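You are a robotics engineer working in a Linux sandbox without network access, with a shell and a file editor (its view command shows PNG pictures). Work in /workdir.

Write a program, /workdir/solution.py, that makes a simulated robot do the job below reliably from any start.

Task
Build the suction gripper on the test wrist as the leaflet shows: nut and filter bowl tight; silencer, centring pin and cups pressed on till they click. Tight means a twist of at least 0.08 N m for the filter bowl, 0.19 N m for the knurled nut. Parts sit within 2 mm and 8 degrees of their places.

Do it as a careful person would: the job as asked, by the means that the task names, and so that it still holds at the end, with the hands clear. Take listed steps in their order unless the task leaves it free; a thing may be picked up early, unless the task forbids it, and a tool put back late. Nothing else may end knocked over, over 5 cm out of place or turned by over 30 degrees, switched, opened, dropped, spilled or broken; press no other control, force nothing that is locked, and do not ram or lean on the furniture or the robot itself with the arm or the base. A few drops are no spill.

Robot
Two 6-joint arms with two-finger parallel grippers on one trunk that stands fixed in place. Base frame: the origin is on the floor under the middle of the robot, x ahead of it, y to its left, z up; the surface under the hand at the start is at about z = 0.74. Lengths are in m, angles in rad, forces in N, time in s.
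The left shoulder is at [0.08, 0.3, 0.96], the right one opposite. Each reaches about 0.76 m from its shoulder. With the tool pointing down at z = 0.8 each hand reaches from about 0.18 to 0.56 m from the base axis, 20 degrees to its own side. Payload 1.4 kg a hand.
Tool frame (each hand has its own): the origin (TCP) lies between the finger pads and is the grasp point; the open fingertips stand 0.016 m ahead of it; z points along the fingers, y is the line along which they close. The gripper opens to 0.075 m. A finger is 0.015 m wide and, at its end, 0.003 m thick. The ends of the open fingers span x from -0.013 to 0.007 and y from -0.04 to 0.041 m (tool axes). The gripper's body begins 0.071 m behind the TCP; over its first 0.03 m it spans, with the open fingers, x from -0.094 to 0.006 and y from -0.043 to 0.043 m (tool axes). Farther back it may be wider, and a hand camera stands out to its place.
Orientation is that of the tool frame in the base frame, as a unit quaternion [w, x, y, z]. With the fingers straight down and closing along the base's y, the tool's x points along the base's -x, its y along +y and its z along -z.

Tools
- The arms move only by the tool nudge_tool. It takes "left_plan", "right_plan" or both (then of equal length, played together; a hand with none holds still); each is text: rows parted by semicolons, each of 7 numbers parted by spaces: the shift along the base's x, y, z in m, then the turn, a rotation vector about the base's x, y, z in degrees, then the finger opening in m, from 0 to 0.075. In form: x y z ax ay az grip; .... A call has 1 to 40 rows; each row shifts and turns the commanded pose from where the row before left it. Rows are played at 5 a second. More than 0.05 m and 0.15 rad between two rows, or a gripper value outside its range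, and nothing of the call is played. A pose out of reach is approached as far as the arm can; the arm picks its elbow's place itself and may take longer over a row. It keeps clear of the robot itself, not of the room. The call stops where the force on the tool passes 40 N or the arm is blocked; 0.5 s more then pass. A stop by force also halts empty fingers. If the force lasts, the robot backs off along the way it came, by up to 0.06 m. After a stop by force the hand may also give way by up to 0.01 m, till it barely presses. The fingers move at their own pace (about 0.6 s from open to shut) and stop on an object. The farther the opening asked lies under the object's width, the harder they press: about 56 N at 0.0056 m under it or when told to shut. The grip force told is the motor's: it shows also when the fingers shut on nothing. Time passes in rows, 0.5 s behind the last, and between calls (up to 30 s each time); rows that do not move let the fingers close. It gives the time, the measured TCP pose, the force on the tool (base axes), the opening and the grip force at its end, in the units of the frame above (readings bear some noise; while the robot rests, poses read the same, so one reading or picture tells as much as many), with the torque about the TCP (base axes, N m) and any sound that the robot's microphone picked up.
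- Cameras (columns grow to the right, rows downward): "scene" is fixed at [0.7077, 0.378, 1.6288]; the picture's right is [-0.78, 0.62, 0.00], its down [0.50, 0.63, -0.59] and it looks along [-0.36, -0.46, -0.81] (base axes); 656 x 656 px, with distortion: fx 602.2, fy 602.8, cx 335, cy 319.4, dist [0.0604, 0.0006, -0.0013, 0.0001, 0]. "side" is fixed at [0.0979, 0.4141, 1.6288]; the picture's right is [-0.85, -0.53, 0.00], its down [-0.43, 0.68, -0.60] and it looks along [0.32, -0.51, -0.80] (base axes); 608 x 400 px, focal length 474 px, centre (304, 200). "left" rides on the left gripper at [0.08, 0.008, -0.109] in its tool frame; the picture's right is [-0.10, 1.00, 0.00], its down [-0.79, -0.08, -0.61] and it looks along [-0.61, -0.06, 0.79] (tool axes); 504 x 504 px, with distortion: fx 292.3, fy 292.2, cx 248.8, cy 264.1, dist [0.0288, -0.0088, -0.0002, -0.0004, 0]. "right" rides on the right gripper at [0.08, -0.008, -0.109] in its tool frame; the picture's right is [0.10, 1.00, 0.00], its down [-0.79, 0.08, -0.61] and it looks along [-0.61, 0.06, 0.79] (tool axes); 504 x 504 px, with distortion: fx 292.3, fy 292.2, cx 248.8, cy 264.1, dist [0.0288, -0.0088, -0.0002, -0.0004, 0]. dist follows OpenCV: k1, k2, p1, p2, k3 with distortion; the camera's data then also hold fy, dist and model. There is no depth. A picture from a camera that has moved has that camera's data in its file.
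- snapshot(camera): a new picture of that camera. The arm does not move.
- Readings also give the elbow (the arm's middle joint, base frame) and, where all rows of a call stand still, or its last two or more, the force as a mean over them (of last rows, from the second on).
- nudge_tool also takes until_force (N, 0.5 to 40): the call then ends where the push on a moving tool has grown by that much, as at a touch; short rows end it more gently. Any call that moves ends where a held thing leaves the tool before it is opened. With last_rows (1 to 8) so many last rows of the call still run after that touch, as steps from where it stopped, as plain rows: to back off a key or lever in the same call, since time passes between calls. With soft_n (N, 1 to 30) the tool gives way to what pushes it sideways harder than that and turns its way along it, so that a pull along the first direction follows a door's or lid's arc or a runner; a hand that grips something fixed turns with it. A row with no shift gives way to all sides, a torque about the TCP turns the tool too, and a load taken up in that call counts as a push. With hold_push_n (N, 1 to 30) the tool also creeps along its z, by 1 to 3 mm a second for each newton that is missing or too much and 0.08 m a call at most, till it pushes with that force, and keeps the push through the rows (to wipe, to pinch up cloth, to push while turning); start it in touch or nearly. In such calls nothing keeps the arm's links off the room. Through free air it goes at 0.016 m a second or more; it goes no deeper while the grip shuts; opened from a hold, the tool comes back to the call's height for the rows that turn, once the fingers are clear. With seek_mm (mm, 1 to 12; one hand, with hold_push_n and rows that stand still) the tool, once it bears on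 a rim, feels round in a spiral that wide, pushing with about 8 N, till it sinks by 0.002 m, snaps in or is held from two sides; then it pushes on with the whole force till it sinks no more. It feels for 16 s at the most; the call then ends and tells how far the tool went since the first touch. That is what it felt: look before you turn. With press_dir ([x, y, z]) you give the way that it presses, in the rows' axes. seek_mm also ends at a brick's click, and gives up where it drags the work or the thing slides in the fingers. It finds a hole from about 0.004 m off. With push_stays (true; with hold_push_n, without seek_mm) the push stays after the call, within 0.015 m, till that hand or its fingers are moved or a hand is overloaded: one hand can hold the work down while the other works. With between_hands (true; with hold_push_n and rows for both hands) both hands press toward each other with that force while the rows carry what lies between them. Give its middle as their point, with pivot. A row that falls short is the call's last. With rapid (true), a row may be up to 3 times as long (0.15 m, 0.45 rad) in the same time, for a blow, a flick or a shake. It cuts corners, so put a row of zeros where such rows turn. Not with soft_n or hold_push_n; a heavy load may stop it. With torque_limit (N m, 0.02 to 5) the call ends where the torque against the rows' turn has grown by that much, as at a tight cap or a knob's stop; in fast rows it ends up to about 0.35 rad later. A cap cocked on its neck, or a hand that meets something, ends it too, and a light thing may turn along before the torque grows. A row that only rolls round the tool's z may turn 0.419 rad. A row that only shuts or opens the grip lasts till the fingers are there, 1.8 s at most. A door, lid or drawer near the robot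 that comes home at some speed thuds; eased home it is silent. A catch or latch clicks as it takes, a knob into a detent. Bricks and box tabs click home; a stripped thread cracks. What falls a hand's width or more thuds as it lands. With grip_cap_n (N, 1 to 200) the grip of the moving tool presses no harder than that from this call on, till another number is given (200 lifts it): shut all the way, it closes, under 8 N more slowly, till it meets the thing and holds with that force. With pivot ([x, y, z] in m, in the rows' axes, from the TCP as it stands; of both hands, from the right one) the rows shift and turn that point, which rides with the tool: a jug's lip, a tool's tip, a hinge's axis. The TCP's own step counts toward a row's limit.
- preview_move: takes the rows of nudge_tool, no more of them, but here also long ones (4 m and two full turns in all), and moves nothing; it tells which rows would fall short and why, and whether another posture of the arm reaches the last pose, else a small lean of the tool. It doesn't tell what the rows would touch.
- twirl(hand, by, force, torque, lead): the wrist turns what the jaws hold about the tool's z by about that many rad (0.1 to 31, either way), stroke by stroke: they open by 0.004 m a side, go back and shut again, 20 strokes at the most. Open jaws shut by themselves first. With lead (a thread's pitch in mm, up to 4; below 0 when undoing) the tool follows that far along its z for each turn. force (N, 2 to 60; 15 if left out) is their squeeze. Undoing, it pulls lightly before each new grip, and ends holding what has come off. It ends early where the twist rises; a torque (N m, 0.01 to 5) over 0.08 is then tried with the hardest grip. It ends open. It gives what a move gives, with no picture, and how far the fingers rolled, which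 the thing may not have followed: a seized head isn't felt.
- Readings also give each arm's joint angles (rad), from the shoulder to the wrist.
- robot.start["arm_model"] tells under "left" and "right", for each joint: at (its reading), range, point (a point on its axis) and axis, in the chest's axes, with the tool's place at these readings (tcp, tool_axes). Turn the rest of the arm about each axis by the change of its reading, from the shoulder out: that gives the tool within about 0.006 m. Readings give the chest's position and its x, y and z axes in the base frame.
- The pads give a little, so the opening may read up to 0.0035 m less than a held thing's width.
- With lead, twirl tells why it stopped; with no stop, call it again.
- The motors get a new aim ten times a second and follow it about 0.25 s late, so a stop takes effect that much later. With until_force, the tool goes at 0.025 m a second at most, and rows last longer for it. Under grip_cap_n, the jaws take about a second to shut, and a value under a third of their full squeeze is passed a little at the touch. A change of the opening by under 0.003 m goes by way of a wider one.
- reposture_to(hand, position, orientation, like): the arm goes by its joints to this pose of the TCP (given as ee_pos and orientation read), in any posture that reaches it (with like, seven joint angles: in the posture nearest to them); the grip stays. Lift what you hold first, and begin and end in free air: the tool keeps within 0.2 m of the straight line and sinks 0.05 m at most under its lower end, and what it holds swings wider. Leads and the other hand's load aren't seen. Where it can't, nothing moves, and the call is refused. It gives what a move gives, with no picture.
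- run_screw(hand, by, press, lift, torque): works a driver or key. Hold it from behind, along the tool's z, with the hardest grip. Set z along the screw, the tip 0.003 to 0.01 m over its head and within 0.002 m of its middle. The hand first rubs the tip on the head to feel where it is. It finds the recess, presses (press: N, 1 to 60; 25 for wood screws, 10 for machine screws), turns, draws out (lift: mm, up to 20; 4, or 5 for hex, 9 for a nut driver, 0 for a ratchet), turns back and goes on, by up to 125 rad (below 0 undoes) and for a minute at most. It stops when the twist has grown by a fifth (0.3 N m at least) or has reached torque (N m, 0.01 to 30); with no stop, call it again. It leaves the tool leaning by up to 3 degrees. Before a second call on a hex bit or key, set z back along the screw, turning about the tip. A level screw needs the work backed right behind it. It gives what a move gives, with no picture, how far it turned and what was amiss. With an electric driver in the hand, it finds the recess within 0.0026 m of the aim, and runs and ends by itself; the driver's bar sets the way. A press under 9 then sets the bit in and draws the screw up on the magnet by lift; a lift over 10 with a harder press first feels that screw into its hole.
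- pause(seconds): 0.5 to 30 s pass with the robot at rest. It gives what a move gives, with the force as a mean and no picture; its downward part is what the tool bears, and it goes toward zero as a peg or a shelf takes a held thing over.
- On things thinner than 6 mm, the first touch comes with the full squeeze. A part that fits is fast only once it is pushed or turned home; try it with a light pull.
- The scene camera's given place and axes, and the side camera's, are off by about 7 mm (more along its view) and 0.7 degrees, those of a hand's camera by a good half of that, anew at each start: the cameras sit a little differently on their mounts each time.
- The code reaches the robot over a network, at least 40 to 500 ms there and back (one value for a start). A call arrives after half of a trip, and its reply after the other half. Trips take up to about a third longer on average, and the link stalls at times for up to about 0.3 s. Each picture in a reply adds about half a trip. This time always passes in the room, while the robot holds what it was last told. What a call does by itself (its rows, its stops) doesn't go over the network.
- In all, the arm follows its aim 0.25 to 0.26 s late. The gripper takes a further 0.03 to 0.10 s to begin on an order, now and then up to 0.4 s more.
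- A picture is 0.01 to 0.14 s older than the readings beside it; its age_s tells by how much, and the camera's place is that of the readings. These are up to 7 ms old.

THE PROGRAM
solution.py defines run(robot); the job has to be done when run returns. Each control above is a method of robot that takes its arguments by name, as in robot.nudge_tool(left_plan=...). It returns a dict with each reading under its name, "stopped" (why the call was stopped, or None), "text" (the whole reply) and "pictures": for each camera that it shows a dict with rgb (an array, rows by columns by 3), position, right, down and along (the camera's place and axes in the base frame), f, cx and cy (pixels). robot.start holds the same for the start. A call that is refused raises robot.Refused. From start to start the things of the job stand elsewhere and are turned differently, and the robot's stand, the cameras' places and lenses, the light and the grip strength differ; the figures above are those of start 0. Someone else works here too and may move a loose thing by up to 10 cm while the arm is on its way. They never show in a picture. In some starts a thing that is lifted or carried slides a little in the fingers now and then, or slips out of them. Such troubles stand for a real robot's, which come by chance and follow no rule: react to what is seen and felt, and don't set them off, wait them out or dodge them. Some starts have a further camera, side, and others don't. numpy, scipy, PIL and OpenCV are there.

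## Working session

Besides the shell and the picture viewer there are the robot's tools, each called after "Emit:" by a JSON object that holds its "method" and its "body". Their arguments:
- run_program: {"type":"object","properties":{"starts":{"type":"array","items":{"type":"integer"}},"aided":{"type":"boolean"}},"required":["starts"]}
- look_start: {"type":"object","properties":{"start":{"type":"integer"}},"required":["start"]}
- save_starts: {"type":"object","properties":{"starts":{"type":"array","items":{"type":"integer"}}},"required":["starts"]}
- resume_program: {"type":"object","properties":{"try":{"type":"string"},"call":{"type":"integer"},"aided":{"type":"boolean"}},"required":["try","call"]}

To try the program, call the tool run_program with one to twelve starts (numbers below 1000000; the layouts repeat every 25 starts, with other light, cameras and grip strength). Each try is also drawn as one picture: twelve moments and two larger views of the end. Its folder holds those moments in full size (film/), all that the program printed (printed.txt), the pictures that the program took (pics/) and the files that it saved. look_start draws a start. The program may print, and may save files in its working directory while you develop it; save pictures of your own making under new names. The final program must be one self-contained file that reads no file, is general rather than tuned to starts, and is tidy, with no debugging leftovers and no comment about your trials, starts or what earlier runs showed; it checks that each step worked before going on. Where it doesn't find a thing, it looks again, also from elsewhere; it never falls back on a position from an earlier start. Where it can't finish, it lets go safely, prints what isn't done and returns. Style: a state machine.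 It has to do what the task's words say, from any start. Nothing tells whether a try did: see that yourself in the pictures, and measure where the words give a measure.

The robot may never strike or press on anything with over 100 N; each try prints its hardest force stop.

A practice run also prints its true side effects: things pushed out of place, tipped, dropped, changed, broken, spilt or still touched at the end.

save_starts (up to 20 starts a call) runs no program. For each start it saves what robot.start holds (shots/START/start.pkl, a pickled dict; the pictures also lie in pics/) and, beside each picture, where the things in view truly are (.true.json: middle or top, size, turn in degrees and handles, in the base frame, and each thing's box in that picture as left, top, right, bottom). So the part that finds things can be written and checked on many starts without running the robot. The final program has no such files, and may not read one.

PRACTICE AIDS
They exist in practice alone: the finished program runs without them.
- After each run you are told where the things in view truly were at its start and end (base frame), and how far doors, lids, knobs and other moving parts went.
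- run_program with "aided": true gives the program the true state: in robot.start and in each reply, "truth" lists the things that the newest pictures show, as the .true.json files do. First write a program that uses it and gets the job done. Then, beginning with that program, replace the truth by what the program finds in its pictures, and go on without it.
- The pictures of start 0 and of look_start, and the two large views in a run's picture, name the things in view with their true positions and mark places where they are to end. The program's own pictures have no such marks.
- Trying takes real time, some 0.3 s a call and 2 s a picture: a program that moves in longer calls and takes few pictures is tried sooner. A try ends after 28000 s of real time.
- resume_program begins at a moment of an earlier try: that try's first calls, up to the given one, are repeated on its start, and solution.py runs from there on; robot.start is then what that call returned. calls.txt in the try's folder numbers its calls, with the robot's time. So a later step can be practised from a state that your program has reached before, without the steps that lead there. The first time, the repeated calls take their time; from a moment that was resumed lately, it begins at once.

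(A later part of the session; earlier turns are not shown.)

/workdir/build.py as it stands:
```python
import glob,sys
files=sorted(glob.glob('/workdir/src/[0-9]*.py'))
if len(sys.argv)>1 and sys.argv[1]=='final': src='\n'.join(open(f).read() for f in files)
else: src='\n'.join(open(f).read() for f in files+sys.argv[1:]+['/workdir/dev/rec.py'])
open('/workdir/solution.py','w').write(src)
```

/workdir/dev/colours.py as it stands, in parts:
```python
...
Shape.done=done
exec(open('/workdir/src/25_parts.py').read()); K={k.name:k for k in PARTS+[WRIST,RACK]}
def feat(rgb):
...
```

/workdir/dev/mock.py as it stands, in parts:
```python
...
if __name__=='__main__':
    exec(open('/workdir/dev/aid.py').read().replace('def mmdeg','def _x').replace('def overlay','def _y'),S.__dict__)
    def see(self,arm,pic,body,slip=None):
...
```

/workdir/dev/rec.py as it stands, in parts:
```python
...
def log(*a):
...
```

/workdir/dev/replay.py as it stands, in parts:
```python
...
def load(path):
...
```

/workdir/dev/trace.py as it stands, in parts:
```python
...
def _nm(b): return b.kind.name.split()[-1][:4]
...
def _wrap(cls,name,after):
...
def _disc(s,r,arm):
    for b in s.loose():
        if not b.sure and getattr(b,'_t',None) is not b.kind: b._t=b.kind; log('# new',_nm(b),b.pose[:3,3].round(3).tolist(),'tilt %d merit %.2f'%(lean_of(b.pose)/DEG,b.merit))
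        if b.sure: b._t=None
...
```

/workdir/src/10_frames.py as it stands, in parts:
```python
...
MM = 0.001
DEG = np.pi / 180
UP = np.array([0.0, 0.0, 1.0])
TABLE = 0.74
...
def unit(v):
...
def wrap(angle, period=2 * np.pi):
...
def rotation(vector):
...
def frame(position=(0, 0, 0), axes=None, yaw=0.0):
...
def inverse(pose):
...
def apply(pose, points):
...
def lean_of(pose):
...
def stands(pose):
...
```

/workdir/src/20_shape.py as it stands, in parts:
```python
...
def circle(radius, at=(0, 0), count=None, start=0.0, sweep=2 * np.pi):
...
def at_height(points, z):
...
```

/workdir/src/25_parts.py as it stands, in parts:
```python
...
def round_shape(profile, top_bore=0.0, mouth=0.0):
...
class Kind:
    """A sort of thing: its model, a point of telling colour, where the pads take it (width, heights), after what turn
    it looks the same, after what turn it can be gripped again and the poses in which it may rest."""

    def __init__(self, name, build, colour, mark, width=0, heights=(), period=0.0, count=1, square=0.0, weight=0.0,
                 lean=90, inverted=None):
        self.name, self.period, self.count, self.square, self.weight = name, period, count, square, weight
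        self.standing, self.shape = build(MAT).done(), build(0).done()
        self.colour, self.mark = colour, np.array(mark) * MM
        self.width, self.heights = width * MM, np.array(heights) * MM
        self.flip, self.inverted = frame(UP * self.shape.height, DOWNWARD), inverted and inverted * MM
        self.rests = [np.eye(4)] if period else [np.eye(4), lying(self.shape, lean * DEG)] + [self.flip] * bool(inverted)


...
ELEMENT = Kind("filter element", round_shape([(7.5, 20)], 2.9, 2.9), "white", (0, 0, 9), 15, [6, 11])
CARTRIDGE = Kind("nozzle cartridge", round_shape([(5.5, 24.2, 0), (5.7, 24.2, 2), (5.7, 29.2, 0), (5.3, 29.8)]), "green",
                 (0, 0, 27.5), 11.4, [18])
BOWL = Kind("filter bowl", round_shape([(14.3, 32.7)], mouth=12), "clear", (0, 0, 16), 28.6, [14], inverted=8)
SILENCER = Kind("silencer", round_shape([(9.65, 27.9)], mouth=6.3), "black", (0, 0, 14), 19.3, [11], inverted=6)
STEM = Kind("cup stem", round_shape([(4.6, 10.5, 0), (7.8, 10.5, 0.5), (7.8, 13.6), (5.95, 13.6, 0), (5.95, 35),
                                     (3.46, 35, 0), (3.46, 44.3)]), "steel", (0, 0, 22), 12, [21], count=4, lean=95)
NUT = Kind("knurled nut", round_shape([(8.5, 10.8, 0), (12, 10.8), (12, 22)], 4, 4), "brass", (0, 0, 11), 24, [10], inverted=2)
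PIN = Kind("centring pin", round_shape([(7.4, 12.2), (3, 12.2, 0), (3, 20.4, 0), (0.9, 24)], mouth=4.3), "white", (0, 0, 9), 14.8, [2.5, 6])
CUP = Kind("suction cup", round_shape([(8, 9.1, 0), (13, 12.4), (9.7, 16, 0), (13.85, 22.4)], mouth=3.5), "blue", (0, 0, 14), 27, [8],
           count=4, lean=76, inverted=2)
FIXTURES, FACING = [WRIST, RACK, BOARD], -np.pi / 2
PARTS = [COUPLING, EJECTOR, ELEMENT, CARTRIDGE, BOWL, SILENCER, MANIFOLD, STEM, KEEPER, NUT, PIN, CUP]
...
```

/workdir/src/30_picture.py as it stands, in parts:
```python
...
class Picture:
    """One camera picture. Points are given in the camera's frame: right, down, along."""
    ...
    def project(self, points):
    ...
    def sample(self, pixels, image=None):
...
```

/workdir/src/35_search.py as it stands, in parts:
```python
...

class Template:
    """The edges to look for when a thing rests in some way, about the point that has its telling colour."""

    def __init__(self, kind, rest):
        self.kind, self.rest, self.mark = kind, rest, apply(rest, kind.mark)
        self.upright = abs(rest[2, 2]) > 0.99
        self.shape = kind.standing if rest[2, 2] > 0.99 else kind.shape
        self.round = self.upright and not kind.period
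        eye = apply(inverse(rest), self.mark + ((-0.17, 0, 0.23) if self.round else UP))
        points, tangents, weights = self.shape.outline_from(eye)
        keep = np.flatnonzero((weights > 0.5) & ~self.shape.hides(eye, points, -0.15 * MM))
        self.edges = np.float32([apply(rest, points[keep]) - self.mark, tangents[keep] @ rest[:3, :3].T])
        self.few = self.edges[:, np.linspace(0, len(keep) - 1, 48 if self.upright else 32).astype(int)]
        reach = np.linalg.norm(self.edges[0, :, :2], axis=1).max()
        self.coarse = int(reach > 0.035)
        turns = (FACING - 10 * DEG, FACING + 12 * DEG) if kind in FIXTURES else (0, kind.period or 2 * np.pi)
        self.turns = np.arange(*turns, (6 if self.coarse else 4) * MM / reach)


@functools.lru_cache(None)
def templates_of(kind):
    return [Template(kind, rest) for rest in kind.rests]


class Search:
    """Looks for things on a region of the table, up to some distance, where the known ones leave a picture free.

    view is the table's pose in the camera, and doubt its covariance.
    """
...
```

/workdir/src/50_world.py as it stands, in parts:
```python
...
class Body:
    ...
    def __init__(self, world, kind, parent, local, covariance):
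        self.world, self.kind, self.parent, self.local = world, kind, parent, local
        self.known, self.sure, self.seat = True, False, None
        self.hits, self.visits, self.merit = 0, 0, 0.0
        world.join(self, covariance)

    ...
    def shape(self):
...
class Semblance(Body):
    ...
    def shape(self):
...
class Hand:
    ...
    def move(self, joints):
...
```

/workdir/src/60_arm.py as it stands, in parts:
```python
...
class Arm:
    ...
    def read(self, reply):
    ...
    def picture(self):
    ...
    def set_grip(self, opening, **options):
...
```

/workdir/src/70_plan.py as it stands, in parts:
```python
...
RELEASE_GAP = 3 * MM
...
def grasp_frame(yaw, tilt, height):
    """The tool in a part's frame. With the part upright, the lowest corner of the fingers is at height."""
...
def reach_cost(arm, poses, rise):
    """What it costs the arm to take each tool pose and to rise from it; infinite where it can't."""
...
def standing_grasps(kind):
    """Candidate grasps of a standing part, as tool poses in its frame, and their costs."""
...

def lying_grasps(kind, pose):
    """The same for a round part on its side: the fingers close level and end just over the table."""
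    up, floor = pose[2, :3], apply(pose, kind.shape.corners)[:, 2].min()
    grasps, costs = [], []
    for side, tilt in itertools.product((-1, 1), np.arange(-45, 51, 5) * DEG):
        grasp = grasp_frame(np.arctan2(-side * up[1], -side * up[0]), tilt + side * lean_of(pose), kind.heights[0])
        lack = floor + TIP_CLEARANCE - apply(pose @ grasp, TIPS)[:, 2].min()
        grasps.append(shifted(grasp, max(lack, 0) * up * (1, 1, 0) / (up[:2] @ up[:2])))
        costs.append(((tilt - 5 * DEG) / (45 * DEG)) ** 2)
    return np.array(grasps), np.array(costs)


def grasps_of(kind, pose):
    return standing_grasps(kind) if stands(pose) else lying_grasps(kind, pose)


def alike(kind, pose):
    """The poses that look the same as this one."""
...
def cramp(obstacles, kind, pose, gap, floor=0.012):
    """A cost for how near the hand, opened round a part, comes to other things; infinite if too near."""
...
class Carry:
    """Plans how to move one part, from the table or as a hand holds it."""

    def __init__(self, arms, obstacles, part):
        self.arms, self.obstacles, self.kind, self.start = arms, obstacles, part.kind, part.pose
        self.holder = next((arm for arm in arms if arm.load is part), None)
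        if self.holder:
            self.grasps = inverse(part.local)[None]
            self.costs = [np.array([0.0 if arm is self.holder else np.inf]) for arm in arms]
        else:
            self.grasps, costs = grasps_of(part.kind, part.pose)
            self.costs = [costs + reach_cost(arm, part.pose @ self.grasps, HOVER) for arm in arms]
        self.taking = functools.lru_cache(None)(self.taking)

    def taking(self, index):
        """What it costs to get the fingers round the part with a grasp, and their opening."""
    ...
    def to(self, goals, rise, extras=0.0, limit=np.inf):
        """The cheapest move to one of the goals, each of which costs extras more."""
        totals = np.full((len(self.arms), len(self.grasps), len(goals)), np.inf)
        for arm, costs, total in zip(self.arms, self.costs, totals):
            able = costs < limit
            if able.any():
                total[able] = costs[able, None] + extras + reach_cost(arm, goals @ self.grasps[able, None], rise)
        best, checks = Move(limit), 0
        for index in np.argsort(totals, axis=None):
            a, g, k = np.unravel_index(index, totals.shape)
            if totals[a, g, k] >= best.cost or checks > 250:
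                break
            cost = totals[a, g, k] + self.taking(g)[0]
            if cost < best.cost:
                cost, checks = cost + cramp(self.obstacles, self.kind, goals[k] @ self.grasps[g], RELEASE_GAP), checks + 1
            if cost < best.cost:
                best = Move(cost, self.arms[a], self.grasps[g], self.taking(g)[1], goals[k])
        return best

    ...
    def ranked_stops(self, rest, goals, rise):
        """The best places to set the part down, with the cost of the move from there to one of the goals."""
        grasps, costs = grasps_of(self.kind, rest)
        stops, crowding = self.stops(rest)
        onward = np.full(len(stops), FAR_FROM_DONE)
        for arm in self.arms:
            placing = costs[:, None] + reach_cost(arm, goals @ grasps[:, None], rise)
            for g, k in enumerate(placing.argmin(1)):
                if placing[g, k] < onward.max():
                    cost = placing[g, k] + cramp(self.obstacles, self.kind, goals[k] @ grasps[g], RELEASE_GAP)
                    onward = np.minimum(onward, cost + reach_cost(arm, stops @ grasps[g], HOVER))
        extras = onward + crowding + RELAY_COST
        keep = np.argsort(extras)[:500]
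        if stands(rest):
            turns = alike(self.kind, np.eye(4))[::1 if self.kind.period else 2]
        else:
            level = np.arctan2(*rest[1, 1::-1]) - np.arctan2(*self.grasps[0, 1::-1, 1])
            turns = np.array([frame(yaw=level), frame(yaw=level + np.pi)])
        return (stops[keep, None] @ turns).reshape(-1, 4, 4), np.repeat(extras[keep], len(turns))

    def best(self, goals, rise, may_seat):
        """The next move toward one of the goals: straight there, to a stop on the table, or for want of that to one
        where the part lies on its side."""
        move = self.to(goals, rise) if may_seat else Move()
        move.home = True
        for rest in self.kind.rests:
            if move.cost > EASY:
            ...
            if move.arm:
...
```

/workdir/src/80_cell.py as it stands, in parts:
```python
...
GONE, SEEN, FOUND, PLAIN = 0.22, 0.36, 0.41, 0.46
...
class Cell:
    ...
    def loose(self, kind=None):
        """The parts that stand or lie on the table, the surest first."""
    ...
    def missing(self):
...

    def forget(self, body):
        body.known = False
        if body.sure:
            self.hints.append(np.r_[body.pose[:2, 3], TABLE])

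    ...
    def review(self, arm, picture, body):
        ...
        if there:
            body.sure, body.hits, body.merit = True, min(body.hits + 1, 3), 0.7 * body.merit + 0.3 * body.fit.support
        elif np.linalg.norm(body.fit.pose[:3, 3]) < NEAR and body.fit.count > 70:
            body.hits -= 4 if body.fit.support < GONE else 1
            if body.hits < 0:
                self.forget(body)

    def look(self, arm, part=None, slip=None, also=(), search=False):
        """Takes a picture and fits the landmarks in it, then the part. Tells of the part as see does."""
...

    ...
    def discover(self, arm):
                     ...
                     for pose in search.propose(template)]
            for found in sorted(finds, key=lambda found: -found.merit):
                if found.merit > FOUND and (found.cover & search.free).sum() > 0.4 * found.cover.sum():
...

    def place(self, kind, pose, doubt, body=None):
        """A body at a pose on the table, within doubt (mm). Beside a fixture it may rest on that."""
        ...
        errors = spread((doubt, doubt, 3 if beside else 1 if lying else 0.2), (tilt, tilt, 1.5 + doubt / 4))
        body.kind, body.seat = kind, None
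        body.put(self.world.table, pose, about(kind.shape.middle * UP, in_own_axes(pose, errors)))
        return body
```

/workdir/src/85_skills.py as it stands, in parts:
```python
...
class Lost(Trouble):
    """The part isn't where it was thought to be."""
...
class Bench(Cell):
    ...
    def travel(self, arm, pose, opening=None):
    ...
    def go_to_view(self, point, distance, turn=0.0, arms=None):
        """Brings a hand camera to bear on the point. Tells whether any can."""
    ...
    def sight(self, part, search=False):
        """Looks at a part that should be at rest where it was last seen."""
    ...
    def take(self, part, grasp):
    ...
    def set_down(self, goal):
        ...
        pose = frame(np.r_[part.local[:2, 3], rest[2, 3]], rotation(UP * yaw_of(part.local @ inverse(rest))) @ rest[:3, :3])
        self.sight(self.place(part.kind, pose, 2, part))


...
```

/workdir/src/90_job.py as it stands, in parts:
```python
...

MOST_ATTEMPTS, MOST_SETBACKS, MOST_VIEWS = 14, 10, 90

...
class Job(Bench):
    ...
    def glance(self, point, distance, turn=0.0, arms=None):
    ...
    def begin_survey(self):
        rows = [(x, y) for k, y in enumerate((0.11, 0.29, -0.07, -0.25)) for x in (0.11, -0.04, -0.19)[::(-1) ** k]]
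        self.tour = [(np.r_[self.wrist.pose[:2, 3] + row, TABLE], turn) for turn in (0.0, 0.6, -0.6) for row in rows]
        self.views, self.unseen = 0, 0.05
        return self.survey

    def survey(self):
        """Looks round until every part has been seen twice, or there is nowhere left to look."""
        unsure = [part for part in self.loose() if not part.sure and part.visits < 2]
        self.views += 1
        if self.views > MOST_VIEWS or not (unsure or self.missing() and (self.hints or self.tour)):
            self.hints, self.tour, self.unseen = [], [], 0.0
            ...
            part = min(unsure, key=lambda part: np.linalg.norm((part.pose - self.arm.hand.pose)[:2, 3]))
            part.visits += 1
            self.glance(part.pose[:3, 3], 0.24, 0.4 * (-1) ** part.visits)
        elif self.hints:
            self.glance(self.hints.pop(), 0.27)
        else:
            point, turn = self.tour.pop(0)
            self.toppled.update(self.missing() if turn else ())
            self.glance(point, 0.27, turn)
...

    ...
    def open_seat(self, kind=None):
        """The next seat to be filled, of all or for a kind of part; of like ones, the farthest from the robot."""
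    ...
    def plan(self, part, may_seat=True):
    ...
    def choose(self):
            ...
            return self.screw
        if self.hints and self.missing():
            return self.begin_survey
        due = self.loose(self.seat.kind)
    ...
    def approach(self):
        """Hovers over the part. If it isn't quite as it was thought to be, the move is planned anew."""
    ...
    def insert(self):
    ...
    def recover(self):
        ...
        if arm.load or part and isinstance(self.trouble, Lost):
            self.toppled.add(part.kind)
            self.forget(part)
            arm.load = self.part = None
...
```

View /workdir/v/a.png

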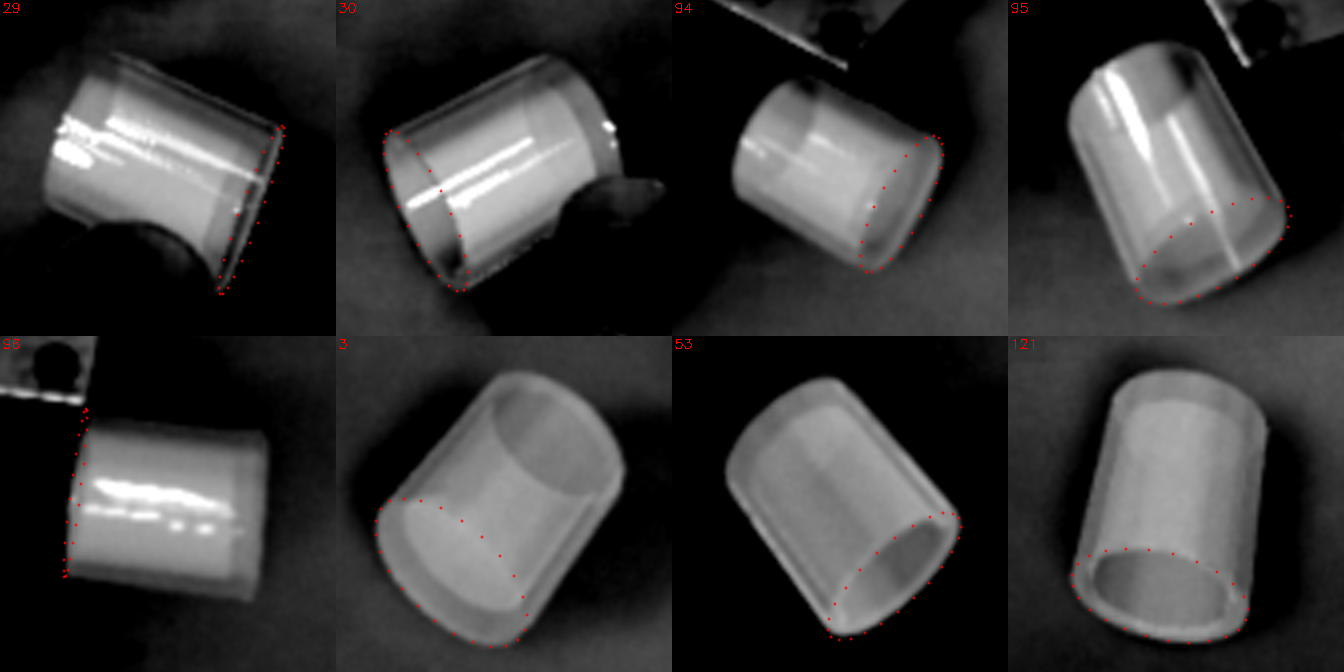

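```bash
cd /workdir && cat > /tmp/e4.py <<'EOF'
import sys; sys.path.insert(0,'/workdir/dev'); from ed import sub
p='src/25_parts.py'
sub(p,'''    it looks the same, after what turn it can be gripped again and the poses in which it may rest."""''',
'''    it looks the same and after what turn it can be gripped again. A round one may also lie on its side, at a lean, or
    stand on its head, where the pads take it at the height given as inverted."""''')
sub(p,'''round_shape([(14.3, 32.7)], mouth=12), "clear", (0, 0, 16), 28.6, [14], inverted=8)''','''round_shape([(14.3, 32.7)], mouth=12.3), "clear", (0, 0, 16), 28.6, [14], inverted=8)''')
sub(p,'''FIXTURES, FACING =''','''PLAIN_TUBES = {BOWL: 12.3 * MM, SILENCER: 6.3 * MM}
FIXTURES, FACING =''')
p='src/35_search.py'
sub(p,'''class Template:''','''def right_way_round(picture, kind, pose):
    """How much (-1 to 1) the shade in a plain tube's mouth speaks for this pose in the camera, not for its reverse."""
    def shade(end):
        eye = inverse(end)[:3, 3]
        if kind is not BOWL and eye[2] > 0:
            return max(0.06, 0.25 * facing ** 2)
        sweep, inward = 1.8 if kind is BOWL else 2 * np.pi, np.arctan2(*(-np.sign(eye[2]) * eye[1::-1]))
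        arc = at_height(circle(PLAIN_TUBES[kind], count=20, start=inward - sweep / 2, sweep=sweep), 0)
        outside, inside = picture.sample(picture.project(apply(end, [1.28 * arc, 0.66 * arc]))).mean(2)
        return np.median(outside - inside)

    facing = abs(unit(inverse(pose)[:3, 3] - kind.shape.middle)[2])
    return np.clip((shade(pose) - shade(pose @ kind.flip)) / 0.06, -1, 1) * (facing > 0.4)


class Template:''')
p='src/50_world.py'
sub(p,"self.hits, self.visits, self.merit = 0, 0, 0.0","self.hits, self.visits, self.merit, self.right_way = 0, 0, 0.0, 1.0")
p='src/80_cell.py'
sub(p,'''    def forget(self, body):
        body.known = False
        if body.sure:
''','''    def unsure(self):
        """The loose parts that are worth another look."""
        return [part for part in self.loose() if part.visits < 2 and (not part.sure or part.right_way < 0.8)]

    def forget(self, body):
        body.known = False
        if body.sure:
            self.toppled.add(body.kind)
''')
sub(p,'''0.7 * body.merit + 0.3 * body.fit.support
''','''0.7 * body.merit + 0.3 * body.fit.support
            if body.kind in self.toppled & PLAIN_TUBES.keys() and body.fit.support > PLAIN:
                self.tell_ends(picture, body)
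''')
sub(p,'''    def look(self, arm, part=None''','''    def tell_ends(self, picture, tube):
        """Adds up what pictures say about which end of a tube is which."""
        evidence = tube.right_way + right_way_round(picture, tube.kind, tube.fit.pose)
        if evidence < 0:
            self.place(tube.kind, tube.local @ tube.kind.flip, 1, tube)
        tube.right_way = min(abs(evidence), 2)

    def look(self, arm, part=None''')
sub(p,'''            for found in sorted(finds, key=lambda found: -found.merit):''','''            for found in sorted(finds, key=lambda found: -found.merit - 0.05 * stands(found.pose)):''')
sub(p,'''        body.kind, body.seat = kind, None
''','''        body.kind, body.seat, body.right_way = kind, None, float(kind not in self.toppled & PLAIN_TUBES.keys())
''')
p='src/70_plan.py'
sub(p,'''def lying_grasps(kind, pose):''','''@functools.lru_cache(None)
def inverted_grasps(kind):
    """The same for a round part on its head, which is to be laid on its side."""
    choices = list(itertools.product(range(0, 360, 15), (-50, -45, -40, -35, 35, 40, 45, 50)))
    return (np.array([kind.flip @ grasp_frame(yaw * DEG, tilt * DEG, kind.inverted) for yaw, tilt in choices]),
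            np.array([((tilt - 5) / 45) ** 2 for _, tilt in choices]))


def lying_grasps(kind, pose):''')
sub(p,'''    return standing_grasps(kind) if stands(pose) else lying_grasps(kind, pose)''','''    if stands(pose):
        return standing_grasps(kind)
    return inverted_grasps(kind) if stands(pose @ kind.flip) else lying_grasps(kind, pose)''')
sub(p,'''        self.taking = functools.lru_cache(None)(self.taking)
''','''        closing = np.arctan2(self.grasps[:, 0, 1], self.grasps[:, 1, 1]) * (not self.kind.period)
        self.spins = np.array([frame(yaw=yaw) for yaw in closing])
        self.held, self.taking = self.spins @ self.grasps, functools.lru_cache(None)(self.taking)
''')
sub(p,'''    """Plans how to move one part, from the table or as a hand holds it."""''','''    """Plans how to move one part, from the table or as a hand holds it. At its goal, a round part is spun about its
    own axis so that the fingers close along the goal's y."""''')
sub(p,"reach_cost(arm, goals @ self.grasps[able, None], rise)","reach_cost(arm, goals @ self.held[able, None], rise)")
sub(p,"cramp(self.obstacles, self.kind, goals[k] @ self.grasps[g], RELEASE_GAP), checks + 1","cramp(self.obstacles, self.kind, goals[k] @ self.held[g], RELEASE_GAP), checks + 1")
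sub(p,"self.taking(g)[1], goals[k])","self.taking(g)[1], goals[k] @ self.spins[g])")
sub(p,'''        if stands(rest):
            turns = alike(self.kind, np.eye(4))[::1 if self.kind.period else 2]
        else:
            level = np.arctan2(*rest[1, 1::-1]) - np.arctan2(*self.grasps[0, 1::-1, 1])
            turns = np.array([frame(yaw=level), frame(yaw=level + np.pi)])
''','''        turns = alike(self.kind, np.eye(4))[::1 if self.kind.period else 2 if stands(rest) else 12]
''')
sub(p,"for rest in self.kind.rests:","for rest in self.kind.rests[:2]:")
p='src/90_job.py'
sub(p,"MOST_ATTEMPTS, MOST_SETBACKS, MOST_VIEWS = 14, 10, 90","MOST_ATTEMPTS, MOST_SETBACKS, MOST_VIEWS = 30, 14, 90")
sub(p,'''        self.tour = [(np.r_[self.wrist.pose[:2, 3] + row, TABLE], turn) for turn in (0.0, 0.6, -0.6) for row in rows]
''','''        points = [np.r_[self.wrist.pose[:2, 3] + row, TABLE] for row in rows]
        if self.hints:
            points.sort(key=lambda point: np.linalg.norm(point - self.hints[-1]))
        self.tour = [(point, turn) for turn in (0.0, 0.6, -0.6) for point in points]
''')
sub(p,'''        unsure = [part for part in self.loose() if not part.sure and part.visits < 2]
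        self.views += 1
''','''        unsure, self.views = self.unsure(), self.views + 1
''')
sub(p,'''            part.visits += 1
            self.glance(part.pose[:3, 3], 0.24, 0.4 * (-1) ** part.visits)
''','''            part.visits += 1
            turn = 0.4 * (-1) ** part.visits
            if part.right_way < 1 and abs(part.pose[2, 2]) < 0.5:
                axis, ray = part.pose[:2, 2], part.pose[:2, 3] - self.arm.chain.root[:2]
                turn = wrap(np.arctan2(*axis[::-1]) - np.arctan2(*ray[::-1]) + turn / 3, np.pi)
            self.glance(apply(part.pose, part.shape.middle * UP), 0.22, turn)
''')
sub(p,'''        if self.hints and self.missing():
            return self.begin_survey''','''        if self.unsure() or self.hints and self.missing():
            return self.begin_survey''')
sub(p,'''            self.toppled.add(part.kind)
            self.forget(part)''','''            self.forget(part)''')
sub('src/85_skills.py','''        self.sight(self.place(part.kind, pose, 2, part))''','''        part.visits = 0
        self.sight(self.place(part.kind, pose, 2, part))''')
EOF
python /tmp/e4.py; export OMP_NUM_THREADS=1 OPENBLAS_NUM_THREADS=1; cat > /tmp/m.py <<'EOF'
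exec(open('/workdir/core.py').read())
D=pickle.load(open('v/drops.pkl','rb')); F=pickle.load(open('v/dropfits.pkl','rb'))
OPEN={30,51,52,53,72,73,120,121,122,91,92,93,117,118,119}
for kind in (BOWL,SILENCER):
  for i,pose in F.items():
    if D[i]['name']!=kind.name: continue
    pic=Picture(D[i]['pic']); facing=unit(inverse(pose)[:3,3]-kind.shape.middle)[2]
    if (facing>0)==(i in OPEN): pose=pose@kind.flip
    print(i,'%.2f %.2f'%(abs(facing)*(-1 if i in OPEN else 1),right_way_round(pic,kind,pose)),end=' | ')
  print()
EOF
python /tmp/m.py; cat dev/mock.py
```

```text
2 0.58 0.79 | 3 0.55 0.73 | 4 0.52 0.97 | 29 0.19 -0.00 | 30 -0.33 0.00 | 51 -0.57 0.81 | 52 -0.46 0.83 | 53 -0.38 0.00 | 72 -0.49 1.00 | 73 -0.32 0.00 | 94 0.38 -0.00 | 95 0.43 -1.00 | 96 0.01 0.00 | 120 -0.47 0.71 | 121 -0.49 0.97 | 122 -0.08 -0.00 | 
1 0.82 1.00 | 25 0.45 0.49 | 26 0.52 1.00 | 27 0.30 0.00 | 50 0.84 1.00 | 91 -0.52 1.00 | 92 -0.42 0.76 | 93 -0.38 0.00 | 117 -0.80 1.00 | 118 -0.90 1.00 | 119 -0.90 1.00 | 
"""Kinematic stand-in for smoke tests: no contacts, pictures are flat."""
import pickle,sys,os,glob,json,numpy as np
sys.path.insert(0,'/workdir')
import solution as S
from scipy.spatial.transform import Rotation
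def truth(s):
    T={}
    for f in glob.glob(f'/workdir/shots/{s}/pics/*.true.json'):
        for t in json.load(open(f))['things']: T[(t['name'],tuple(t['centre']))]=t
    return list(T.values())
class Mock:
    class Refused(Exception): pass
    def __init__(s,n):
        s.start=pickle.load(open(f'/workdir/shots/{n}/start.pkl','rb')); s.start['truth']=truth(n); s.t=0; s.w=0
        H=('left','right'); s.C={h:S.Chain(s.start,h) for h in H}; s.cmd={h:S.read_pose(s.start,h) for h in H}
        s.q={h:s.C[h].solve(s.cmd[h])[0] for h in H}; s.g={h:.075 for h in H}
        s.m={h:S.inverse(s.cmd[h])@S.Picture(s.start['pictures'][h]).pose for h in H}
    def reply(s):
        r=dict(stopped=None,text='',time=round(s.t,1))
        for h in s.C:
            T=s.C[h].pose(s.q[h]); x,y,z,w=Rotation.from_matrix(T[:3,:3]).as_quat()
            r.update({h+'_ee_pos':T[:3,3].round(4).tolist(),h+'_orientation':[w,x,y,z],h+'_force':[0,0,0],h+'_mean force':[0,0,0],h+'_wrist_torque':[0,0,0],h+'_opening':s.g[h],h+'_finger_force':0,h+'_joint angles':[0]*7})
        return r
    def nudge_tool(s,left_plan=None,right_plan=None,rapid=False,**k):
        for h,p in (('left',left_plan),('right',right_plan)):
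            if not p: continue
            R=np.array([[float(v) for v in r.split()] for r in p.split(';')]); assert 1<=len(R)<=40; k3=3 if rapid else 1
            for r in R:
                assert np.linalg.norm(r[:3])<=.05*k3 and np.radians(np.linalg.norm(r[3:6]))<=.15*k3 and 0<=r[6]<=.075,r
                s.cmd[h]=S.frame(s.cmd[h][:3,3]+r[:3],S.rotation(np.radians(r[3:6]))@s.cmd[h][:3,:3]); a,room=s.C[h].solve(s.cmd[h])
                if room<-0.1: print('out of reach',room)
                s.q[h]=np.clip(s.q[h],a-S.Friction().lead(1),a-S.Friction().lead(-1)); s.g[h]=r[6] or s.w; s.t+=.2
        s.t+=.7; return s.reply()
    def reposture_to(s,hand,**k): s.cmd[hand]=s.C[hand].pose(s.q[hand]); return s.reply()
    def pause(s,seconds): s.t+=seconds; return s.reply()
    def snapshot(s,camera):
        d=dict(s.start['pictures'][camera]); 
        if camera in s.C:
            T=s.C[camera].pose(s.q[camera])@s.m[camera]; d.update(position=T[:3,3],right=T[:3,0],down=T[:3,1],along=T[:3,2],rgb=d['rgb']*0+120)
        return dict(pictures={camera:d})
    def __getattr__(s,n): return lambda **k:s.reply()
if __name__=='__main__':
    exec(open('/workdir/dev/aid.py').read().replace('def mmdeg','def _x').replace('def overlay','def _y'),S.__dict__)
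    def see(self,arm,pic,body,slip=None):
        body.fit=type('F',(),dict(support=.6,count=100,surprise=1))(); return True
    S.Cell.see=see
    def fx(self,arm):
        if not self.wrist:
            S.aided_world(self,S.layout(self.robot)[1]); self.place(S.BOARD,S.frame((.68,self.wrist.pose[1,3],0),yaw=-np.pi/2),1)
            for k in S.PARTS:
                for i in range(k.count-len(self.bodies(k))): self.place(k,S.frame((.3,self.wrist.pose[1,3]-.25-.06*i,0)),1)
    S.Cell.discover_fixtures=fx
    _grip=S.Bench.grip
    def grip(self,part): self.robot._r.w=part.kind.width-.001; _grip(self,part)
    S.Bench.grip=grip
    S.SEAT_SLACK=1
    S.Screwing.stroke=(lambda f:lambda s:f(s) and s.left>0)(S.Screwing.stroke); S.Screwing.tighten=(lambda f:lambda s:f(s) or True)(S.Screwing.tighten)
    os.makedirs('/tmp/mock',exist_ok=True); os.chdir('/tmp/mock')
    for n in sys.argv[1:]: S.run(Mock(int(n)))
```

View /workdir/shots/10/pics/000_scene.png

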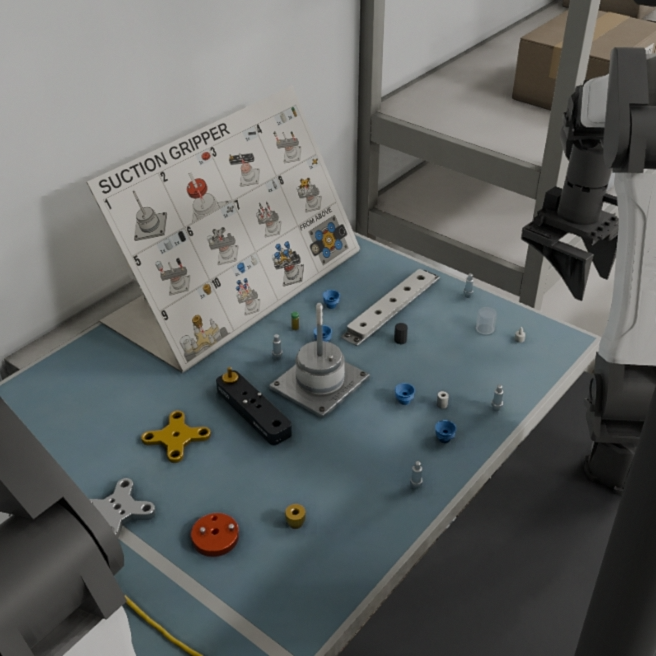

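```bash
cd /workdir && cat > dev/drops2.py <<'EOF'
class Job(Job):
    """experiment: drop parts, and let the recovery stand them up"""
    def choose(self):
        d=self.__dict__
        rng=d.setdefault('rng',np.random.default_rng(int(abs(self.robot.start['truth'][0]['centre'][0]*1000+self.robot.start['truth'][1]['yaw']))))
        todo=d.setdefault('todo',list(DROPS))
        if self.attempts<14 and (self.unsure() or self.hints and self.missing() or any(p in self.early for p in self.loose())):
            r=super().choose()
            if r!=self.approach or self.part in self.early: return r
        if d.get('last'):
            k=d['last']; ps=self.loose(k); self.last=None
            if ps and self.go_to_view(d['spot'] if len(ps)>1 else ps[0].pose[:3,3],.3): self.look(self.arm)
            log('===== RESULT',k.name,'t %d attempts %d'%(REC.time-d['t0'],self.attempts),'missing',[m.name for m in self.missing()],'mine',[int(lean_of(p.pose)/DEG) for p in ps],'true',[t['tilt'] for t in REC.truth if t['name']==k.name])
        self.setbacks=self.attempts=0; self.early=[]
        if not todo: return None
        ps=[p for p in self.loose(todo.pop(0)) if stands(p.pose) and p.sure]
        if not ps: return self.choose
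        part=self.part=min(ps,key=lambda p:abs(p.pose[0,3]-.42)); self.seat=self.open_seat(part.kind)
        self.move=self.plan(part)
        if not self.move.arm: return self.choose
        self.approach(); self.take(part,self.move.grasp); arm=self.arm
        p=arm.hand.pose[:3,3]; to=np.r_[np.clip(p[0],.33,.45),p[1],p[2]+rng.choice([0.02,.04])]
        with contextlib.suppress(Trouble):
            self.travel(arm,frame(to,rotation(np.r_[rng.normal(size=2)*.3,0])@arm.hand.pose[:3,:3]))
        self.last,self.t0,self.spot=part.kind,REC.time,np.r_[part.pose[:2,3],TABLE]
        arm.set_grip(min(part.kind.width+.004,.075)); arm.set_grip(0.0)
        log('===== DROP',_nm(part)); raise Lost('dropped')
DROPS=[NUT,SILENCER,BOWL,CUP,PIN,CARTRIDGE,ELEMENT,STEM,NUT,SILENCER,CUP]
_wrap(Cell,'tell_ends',lambda s,r,pic,b:log('# ends',_nm(b),'lean %d way %.1f'%(lean_of(b.pose)/DEG,b.right_way)))
EOF
sed -i "s/log('# new',_nm(b),b.pose\[:3,3\].round(3).tolist(),'tilt %d merit %.2f'%(lean_of(b.pose)\/DEG,b.merit))/log('# new',_nm(b),b.pose[:3,3].round(3).tolist(),'tilt %d merit %.2f'%(lean_of(b.pose)\/DEG,b.merit),_truth(b)[-38:])/" dev/trace.py
export OMP_NUM_THREADS=1 OPENBLAS_NUM_THREADS=1; python build.py dev/trace.py && timeout 500 python dev/mock.py 21; grep -cE "=====" /tmp/mock/log.txt; grep -E "TROUBLE|BUG" /tmp/mock/log.txt | head; python build.py dev/trace.py dev/drops2.py
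```

```text
The suction gripper is built.
calls 748 sim 1133.7 cpu 77
57
```

Emit:
{"method": "run_program", "body": {"starts": [78,83,85,87], "aided": true}}

```text
start 78: the program ran to its end; ended at 2413 s after 1358 calls; force stops 0; side effects: none; picture: runs/026_start78/film.png
truly, at the start (base frame, m): coupling middle [0.609, 0.022, 0.749], turned 33.0 degrees; ejector body middle [0.465, 0.205, 0.762], turned -101.0 degrees; nozzle cartridge middle [0.387, -0.188, 0.755], turned 73.0 degrees; filter element middle [0.571, -0.217, 0.75], turned 127.0 degrees; manifold middle [0.305, 0.25, 0.746], turned 64.0 degrees; keeper plate middle [0.463, 0.059, 0.744], turned 114.0 degrees; cup stem middle [0.424, -0.32, 0.762], turned 97.0 degrees; cup stem middle [0.59, -0.109, 0.762], turned 139.0 degrees; cup stem middle [0.355, -0.34, 0.762], turned -6.0 degrees; cup stem middle [0.381, -0.393, 0.762], turned 118.0 degrees; silencer middle [0.432, -0.273, 0.754], turned -121.0 degrees; filter bowl middle [0.614, -0.323, 0.757], turned 32.0 degrees; knurled nut middle [0.373, -0.077, 0.751], turned -90.0 degrees; centring pin middle [0.365, -0.262, 0.752], turned -13.0 degrees; suction cup middle [0.35, 0.015, 0.751], turned 157.0 degrees; suction cup middle [0.707, -0.423, 0.751], turned -97.0 degrees
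truly, at the end (base frame, m): coupling middle [0.609, 0.022, 0.749], turned 33.0 degrees; ejector body middle [0.465, 0.205, 0.762], turned -101.0 degrees; nozzle cartridge middle [0.332, -0.277, 0.746], turned 149.0 degrees; filter element middle [0.291, 0.138, 0.748], turned 105.0 degrees; manifold middle [0.305, 0.25, 0.746], turned 64.0 degrees; keeper plate middle [0.463, 0.059, 0.744], turned 114.0 degrees; cup stem middle [0.453, -0.311, 0.747], turned 108.0 degrees; cup stem middle [0.59, -0.109, 0.762], turned 139.0 degrees; cup stem middle [0.355, -0.34, 0.762], turned -6.0 degrees; cup stem middle [0.381, -0.393, 0.762], turned 118.0 degrees; silencer middle [0.244, -0.389, 0.754], turned 2.0 degrees; filter bowl middle [0.448, -0.383, 0.757], turned -69.0 degrees; knurled nut middle [0.297, -0.077, 0.751], turned -107.0 degrees; centring pin middle [0.354, -0.266, 0.752], turned -29.0 degrees; suction cup middle [0.35, 0.015, 0.751], turned 157.0 degrees; suction cup middle [0.707, -0.423, 0.751], turned -97.0 degrees
calls 1357 sim 2412.8 cpu 710

start 83: the program ran to its end; ended at 7156 s after 3510 calls; force stops 0; side effects: vg pin on the floor; picture: runs/026_start83/film.png
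truly, at the start (base frame, m): coupling middle [0.295, 0.145, 0.749], turned -125.0 degrees; ejector body middle [0.467, 0.1, 0.762], turned -53.0 degrees; nozzle cartridge middle [0.286, -0.441, 0.755], turned 179.0 degrees; filter element middle [0.581, -0.439, 0.75], turned 134.0 degrees; manifold middle [0.345, 0.032, 0.746], turned 177.0 degrees; keeper plate middle [0.313, -0.069, 0.744], turned -154.0 degrees; cup stem middle [0.402, -0.462, 0.762], turned 55.0 degrees; cup stem middle [0.315, -0.373, 0.762], turned -11.0 degrees; cup stem middle [0.337, -0.247, 0.762], turned -1.0 degrees; cup stem middle [0.581, -0.271, 0.762], turned -14.0 degrees; silencer middle [0.39, -0.035, 0.754], turned 153.0 degrees; filter bowl middle [0.49, -0.09, 0.757], turned -165.0 degrees; knurled nut middle [0.456, -0.345, 0.751], turned -52.0 degrees; centring pin middle [0.264, -0.251, 0.752], turned 87.0 degrees; suction cup middle [0.344, -0.157, 0.751], turned -137.0 degrees; suction cup middle [0.263, -0.183, 0.751], turned -45.0 degrees
truly, at the end (base frame, m): coupling middle [0.295, 0.145, 0.749], turned -125.0 degrees; ejector body middle [0.467, 0.1, 0.762], turned -53.0 degrees; nozzle cartridge middle [0.647, -0.079, 0.746], turned -17.0 degrees; filter element middle [0.29, -0.432, 0.747], turned 31.0 degrees; manifold middle [0.345, 0.032, 0.746], turned 177.0 degrees; keeper plate middle [0.312, -0.069, 0.744], turned -153.0 degrees; cup stem middle [0.42, -0.333, 0.747], turned -10.0 degrees; cup stem middle [0.315, -0.373, 0.762], turned -11.0 degrees; cup stem middle [0.337, -0.247, 0.762], turned -1.0 degrees; cup stem middle [0.581, -0.271, 0.762], turned -14.0 degrees; silencer middle [0.369, -0.403, 0.754], turned 148.0 degrees; filter bowl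 middle [0.339, -0.012, 0.756], turned 41.0 degrees; knurled nut middle [0.439, -0.056, 0.751], turned 74.0 degrees; centring pin middle [0.384, -0.051, 0.008], turned 153.0 degrees; suction cup middle [0.326, -0.175, 0.751], turned 51.0 degrees; suction cup middle [0.263, -0.183, 0.751], turned -45.0 degrees
calls 3510 sim 7155.5 cpu 2109

start 85: the program ran to its end; ended at 4267 s after 2644 calls; force stops 0; side effects: vg stem1 on the floor; picture: runs/026_start85/film.png
truly, at the start (base frame, m): coupling middle [0.417, -0.012, 0.749], turned 47.0 degrees; ejector body middle [0.528, -0.198, 0.762], turned 167.0 degrees; nozzle cartridge middle [0.604, -0.377, 0.755], turned 71.0 degrees; filter element middle [0.33, -0.376, 0.75], turned 56.0 degrees; manifold middle [0.537, 0.035, 0.746], turned 80.0 degrees; keeper plate middle [0.575, -0.097, 0.744], turned 0.0 degrees; cup stem middle [0.578, -0.306, 0.762], turned -91.0 degrees; cup stem middle [0.437, -0.618, 0.762], turned -46.0 degrees; cup stem middle [0.273, -0.228, 0.762], turned -158.0 degrees; cup stem middle [0.266, -0.416, 0.762], turned 152.0 degrees; silencer middle [0.458, -0.456, 0.754], turned 50.0 degrees; filter bowl middle [0.372, -0.563, 0.757], turned -35.0 degrees; knurled nut middle [0.355, -0.088, 0.751], turned -153.0 degrees; centring pin middle [0.317, -0.573, 0.752], turned 160.0 degrees; suction cup middle [0.376, -0.349, 0.751], turned 107.0 degrees; suction cup middle [0.549, -0.378, 0.751], turned 110.0 degrees
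truly, at the end (base frame, m): coupling middle [0.416, -0.011, 0.749], turned 45.0 degrees; ejector body middle [0.579, -0.192, 0.762], turned 167.0 degrees; nozzle cartridge middle [0.315, -0.609, 0.746], turned -146.0 degrees; filter element middle [0.363, -0.245, 0.75], turned 37.0 degrees; manifold middle [0.537, 0.035, 0.746], turned 80.0 degrees; keeper plate middle [0.575, -0.097, 0.744], turned 0.0 degrees; cup stem middle [0.578, -0.306, 0.762], turned -91.0 degrees; cup stem middle [0.382, -0.43, 0.007], turned 39.0 degrees; cup stem middle [0.273, -0.228, 0.762], turned -158.0 degrees; cup stem middle [0.266, -0.416, 0.762], turned 152.0 degrees; silencer middle [0.325, -0.445, 0.754], turned 46.0 degrees; filter bowl middle [0.406, -0.562, 0.757], turned -64.0 degrees; knurled nut middle [0.264, -0.001, 0.751], turned -46.0 degrees; centring pin middle [0.371, -0.151, 0.747], turned -60.0 degrees; suction cup middle [0.445, -0.463, 0.752], turned 109.0 degrees; suction cup middle [0.549, -0.378, 0.751], turned 110.0 degrees
calls 2644 sim 4267.1 cpu 1297

start 87: the program ran to its end; ended at 6572 s after 3418 calls; force stops 0; side effects: vg cup2 on the floor; picture: runs/026_start87/film.png
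truly, at the start (base frame, m): coupling middle [0.6, 0.058, 0.749], turned -173.0 degrees; ejector body middle [0.418, 0.126, 0.762], turned -128.0 degrees; nozzle cartridge middle [0.546, -0.15, 0.755], turned 66.0 degrees; filter element middle [0.252, -0.328, 0.75], turned -79.0 degrees; manifold middle [0.419, 0.303, 0.746], turned -133.0 degrees; keeper plate middle [0.625, 0.233, 0.744], turned 44.0 degrees; cup stem middle [0.487, -0.3, 0.762], turned -142.0 degrees; cup stem middle [0.592, -0.038, 0.762], turned -118.0 degrees; cup stem middle [0.591, -0.195, 0.762], turned -156.0 degrees; cup stem middle [0.412, -0.322, 0.762], turned -155.0 degrees; silencer middle [0.418, -0.281, 0.754], turned -161.0 degrees; filter bowl middle [0.469, -0.12, 0.757], turned 96.0 degrees; knurled nut middle [0.275, 0.009, 0.751], turned 172.0 degrees; centring pin middle [0.392, -0.197, 0.752], turned -178.0 degrees; suction cup middle [0.323, -0.145, 0.751], turned 51.0 degrees; suction cup middle [0.336, 0.009, 0.751], turned -7.0 degrees
truly, at the end (base frame, m): coupling middle [0.6, 0.058, 0.749], turned -173.0 degrees; ejector body middle [0.418, 0.125, 0.762], turned -130.0 degrees; nozzle cartridge middle [0.366, -0.257, 0.755], turned 100.0 degrees; filter element middle [0.28, -0.328, 0.748], turned 85.0 degrees; manifold middle [0.419, 0.303, 0.746], turned -133.0 degrees; keeper plate middle [0.625, 0.233, 0.744], turned 44.0 degrees; cup stem middle [0.487, -0.3, 0.762], turned -142.0 degrees; cup stem middle [0.592, -0.038, 0.762], turned -118.0 degrees; cup stem middle [0.591, -0.195, 0.762], turned -156.0 degrees; cup stem middle [0.422, -0.304, 0.747], turned 142.0 degrees; silencer middle [0.365, 0.139, 0.754], turned -131.0 degrees; filter bowl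 middle [0.291, 0.254, 0.757], turned 110.0 degrees; knurled nut middle [0.342, 0.279, 0.751], turned -18.0 degrees; centring pin middle [0.377, -0.161, 0.752], turned -177.0 degrees; suction cup middle [0.323, -0.145, 0.751], turned 51.0 degrees; suction cup middle [0.299, 0.136, 0.751], turned 7.0 degrees
calls 3418 sim 6571.5 cpu 2095
```

```bash
cd /workdir; for s in 78 83 85 87; do echo == $s; grep -E "RESULT" runs/026_start$s/log.txt | sed 's/===== RESULT//' | cut -c1-130;  grep -E "TROUBLE|BUG" runs/026_start$s/log.txt | cut -d' ' -f4- | cut -c1-90| sort | uniq -c; done
```

```text
== 78
78 148.8  knurled nut t 16 attempts 1 missing [] mine [0] true [0]
174 372.5  silencer t 206 attempts 8 missing [] mine [0] true [0]
266 566.6  filter bowl t 167 attempts 7 missing [] mine [0] true [0]
286 596.4  suction cup t 14 attempts 1 missing [] mine [0, 0, 0, 0] true [0, 0]
306 627.6  centring pin t 14 attempts 1 missing [] mine [0] true [0]
332 681.3  nozzle cartridge t 36 attempts 3 missing [] mine [122] true [90]
609 1092.2  filter element t 390 attempts 14 missing [] mine [87] true [90]
752 1351.3  cup stem t 237 attempts 14 missing [] mine [0, 0, 0, 94] true [95, 0, 0, 0]
836 1533.2  knurled nut t 165 attempts 14 missing [] mine [179] true [180]
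1095 1970.7  silencer t 415 attempts 14 missing [] mine [179] true [180]
1357 2412.8  suction cup t 424 attempts 14 missing [] mine [0, 0, 0, 0] true [0, 0]
     11 TROUBLE dropped
      1 TROUBLE the filter bowl isn't where it was
     15 TROUBLE the hand doesn't get down to the filter element
      1 TROUBLE the hand doesn't get down to the silencer
      1 TROUBLE the left arm fell short
      1 TROUBLE the silencer isn't where it was
== 83
338 621.0  knurled nut t 469 attempts 14 missing ['knurled nut'] mine [] true [90]
535 949.3  silencer t 310 attempts 14 missing [] mine [89] true [90]
832 1591.5  filter bowl t 623 attempts 11 missing [] mine [95] true [98]
877 1685.1  suction cup t 75 attempts 4 missing [] mine [0, 0, 0, 0] true [0, 0]
980 1893.4  centring pin t 190 attempts 2 missing ['centring pin'] mine [] true [90]
1382 2759.1  nozzle cartridge t 834 attempts 14 missing ['filter bowl', 'centring pin'] mine [88] true [90]
1656 3396.7  filter element t 619 attempts 14 missing ['filter bowl', 'centring pin'] mine [82] true [90]
2098 4221.0  cup stem t 807 attempts 14 missing ['centring pin'] mine [0, 0, 0, 94] true [95, 0, 0, 0]
2489 4999.0  knurled nut t 757 attempts 14 missing ['centring pin'] mine [179] true [180]
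2859 5636.1  silencer t 618 attempts 14 missing ['centring pin'] mine [0] true [0]
3510 7155.5  suction cup t 1500 attempts 14 missing ['filter bowl', 'centring pin'] mine [179, 0, 0, 0] true [180, 0]
      1 TROUBLE a place is out of reach
     11 TROUBLE dropped
      1 TROUBLE stopped in row 7 (right hand): the held thing left the tool; the commanded pose is
      1 TROUBLE the cup stem isn't where it was
      1 TROUBLE the filter element isn't where it was
      4 TROUBLE the fingers missed the nozzle cartridge
      1 TROUBLE the hand doesn't get down to the knurled nut
== 85
87 179.6  knurled nut t 39 attempts 2 missing [] mine [179] true [180]
245 420.4  silencer t 222 attempts 14 missing [] mine [92] true [90]
482 781.3  filter bowl t 340 attempts 14 missing [] mine [88] true [90]
649 1070.8  suction cup t 275 attempts 13 missing [] mine [0, 0, 0, 0] true [0, 0]
919 1455.2  centring pin t 368 attempts 14 missing [] mine [92] true [90]
1151 1847.8  nozzle cartridge t 367 attempts 14 missing [] mine [89] true [90]
1419 2203.3  filter element t 341 attempts 14 missing [] mine [87] true [90]
1755 2709.3  cup stem t 485 attempts 14 missing ['cup stem'] mine [0, 0, 0] true [0, 95, 0, 0]
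2288 3716.9  silencer t 986 attempts 14 missing ['cup stem'] mine [0] true [0]
2644 4267.1  suction cup t 535 attempts 14 missing ['cup stem'] mine [0, 0, 0, 68] true [67, 0]
     10 TROUBLE dropped
      2 TROUBLE the fingers missed the nozzle cartridge
== 87
177 357.7  knurled nut t 76 attempts 3 missing [] mine [0] true [180]
358 655.7  silencer t 271 attempts 14 missing [] mine [92] true [90]
1268 2578.5  filter bowl t 1904 attempts 14 missing ['filter bowl'] mine [] true [90]
1835 3846.7  suction cup t 1249 attempts 10 missing ['filter bowl'] mine [0, 0, 0, 179] true [0, 0]
1895 3979.3  centring pin t 108 attempts 4 missing [] mine [0] true [0]
1966 4106.5  nozzle cartridge t 103 attempts 7 missing ['nozzle cartridge'] mine [0] true [90]
2235 4519.0  filter element t 394 attempts 14 missing [] mine [86] true [90]
2518 4972.9  cup stem t 439 attempts 14 missing [] mine [0, 0, 0, 93] true [0, 0, 0, 95]
2807 5436.0  knurled nut t 444 attempts 14 missing [] mine [179] true [180]
3091 5931.3  silencer t 469 attempts 14 missing [] mine [0] true [0]
3418 6571.5  suction cup t 621 attempts 14 missing ['suction cup'] mine [0, 179, 0] true [0, 0]
     11 TROUBLE dropped
      2 TROUBLE the hand doesn't get down to the filter element
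```

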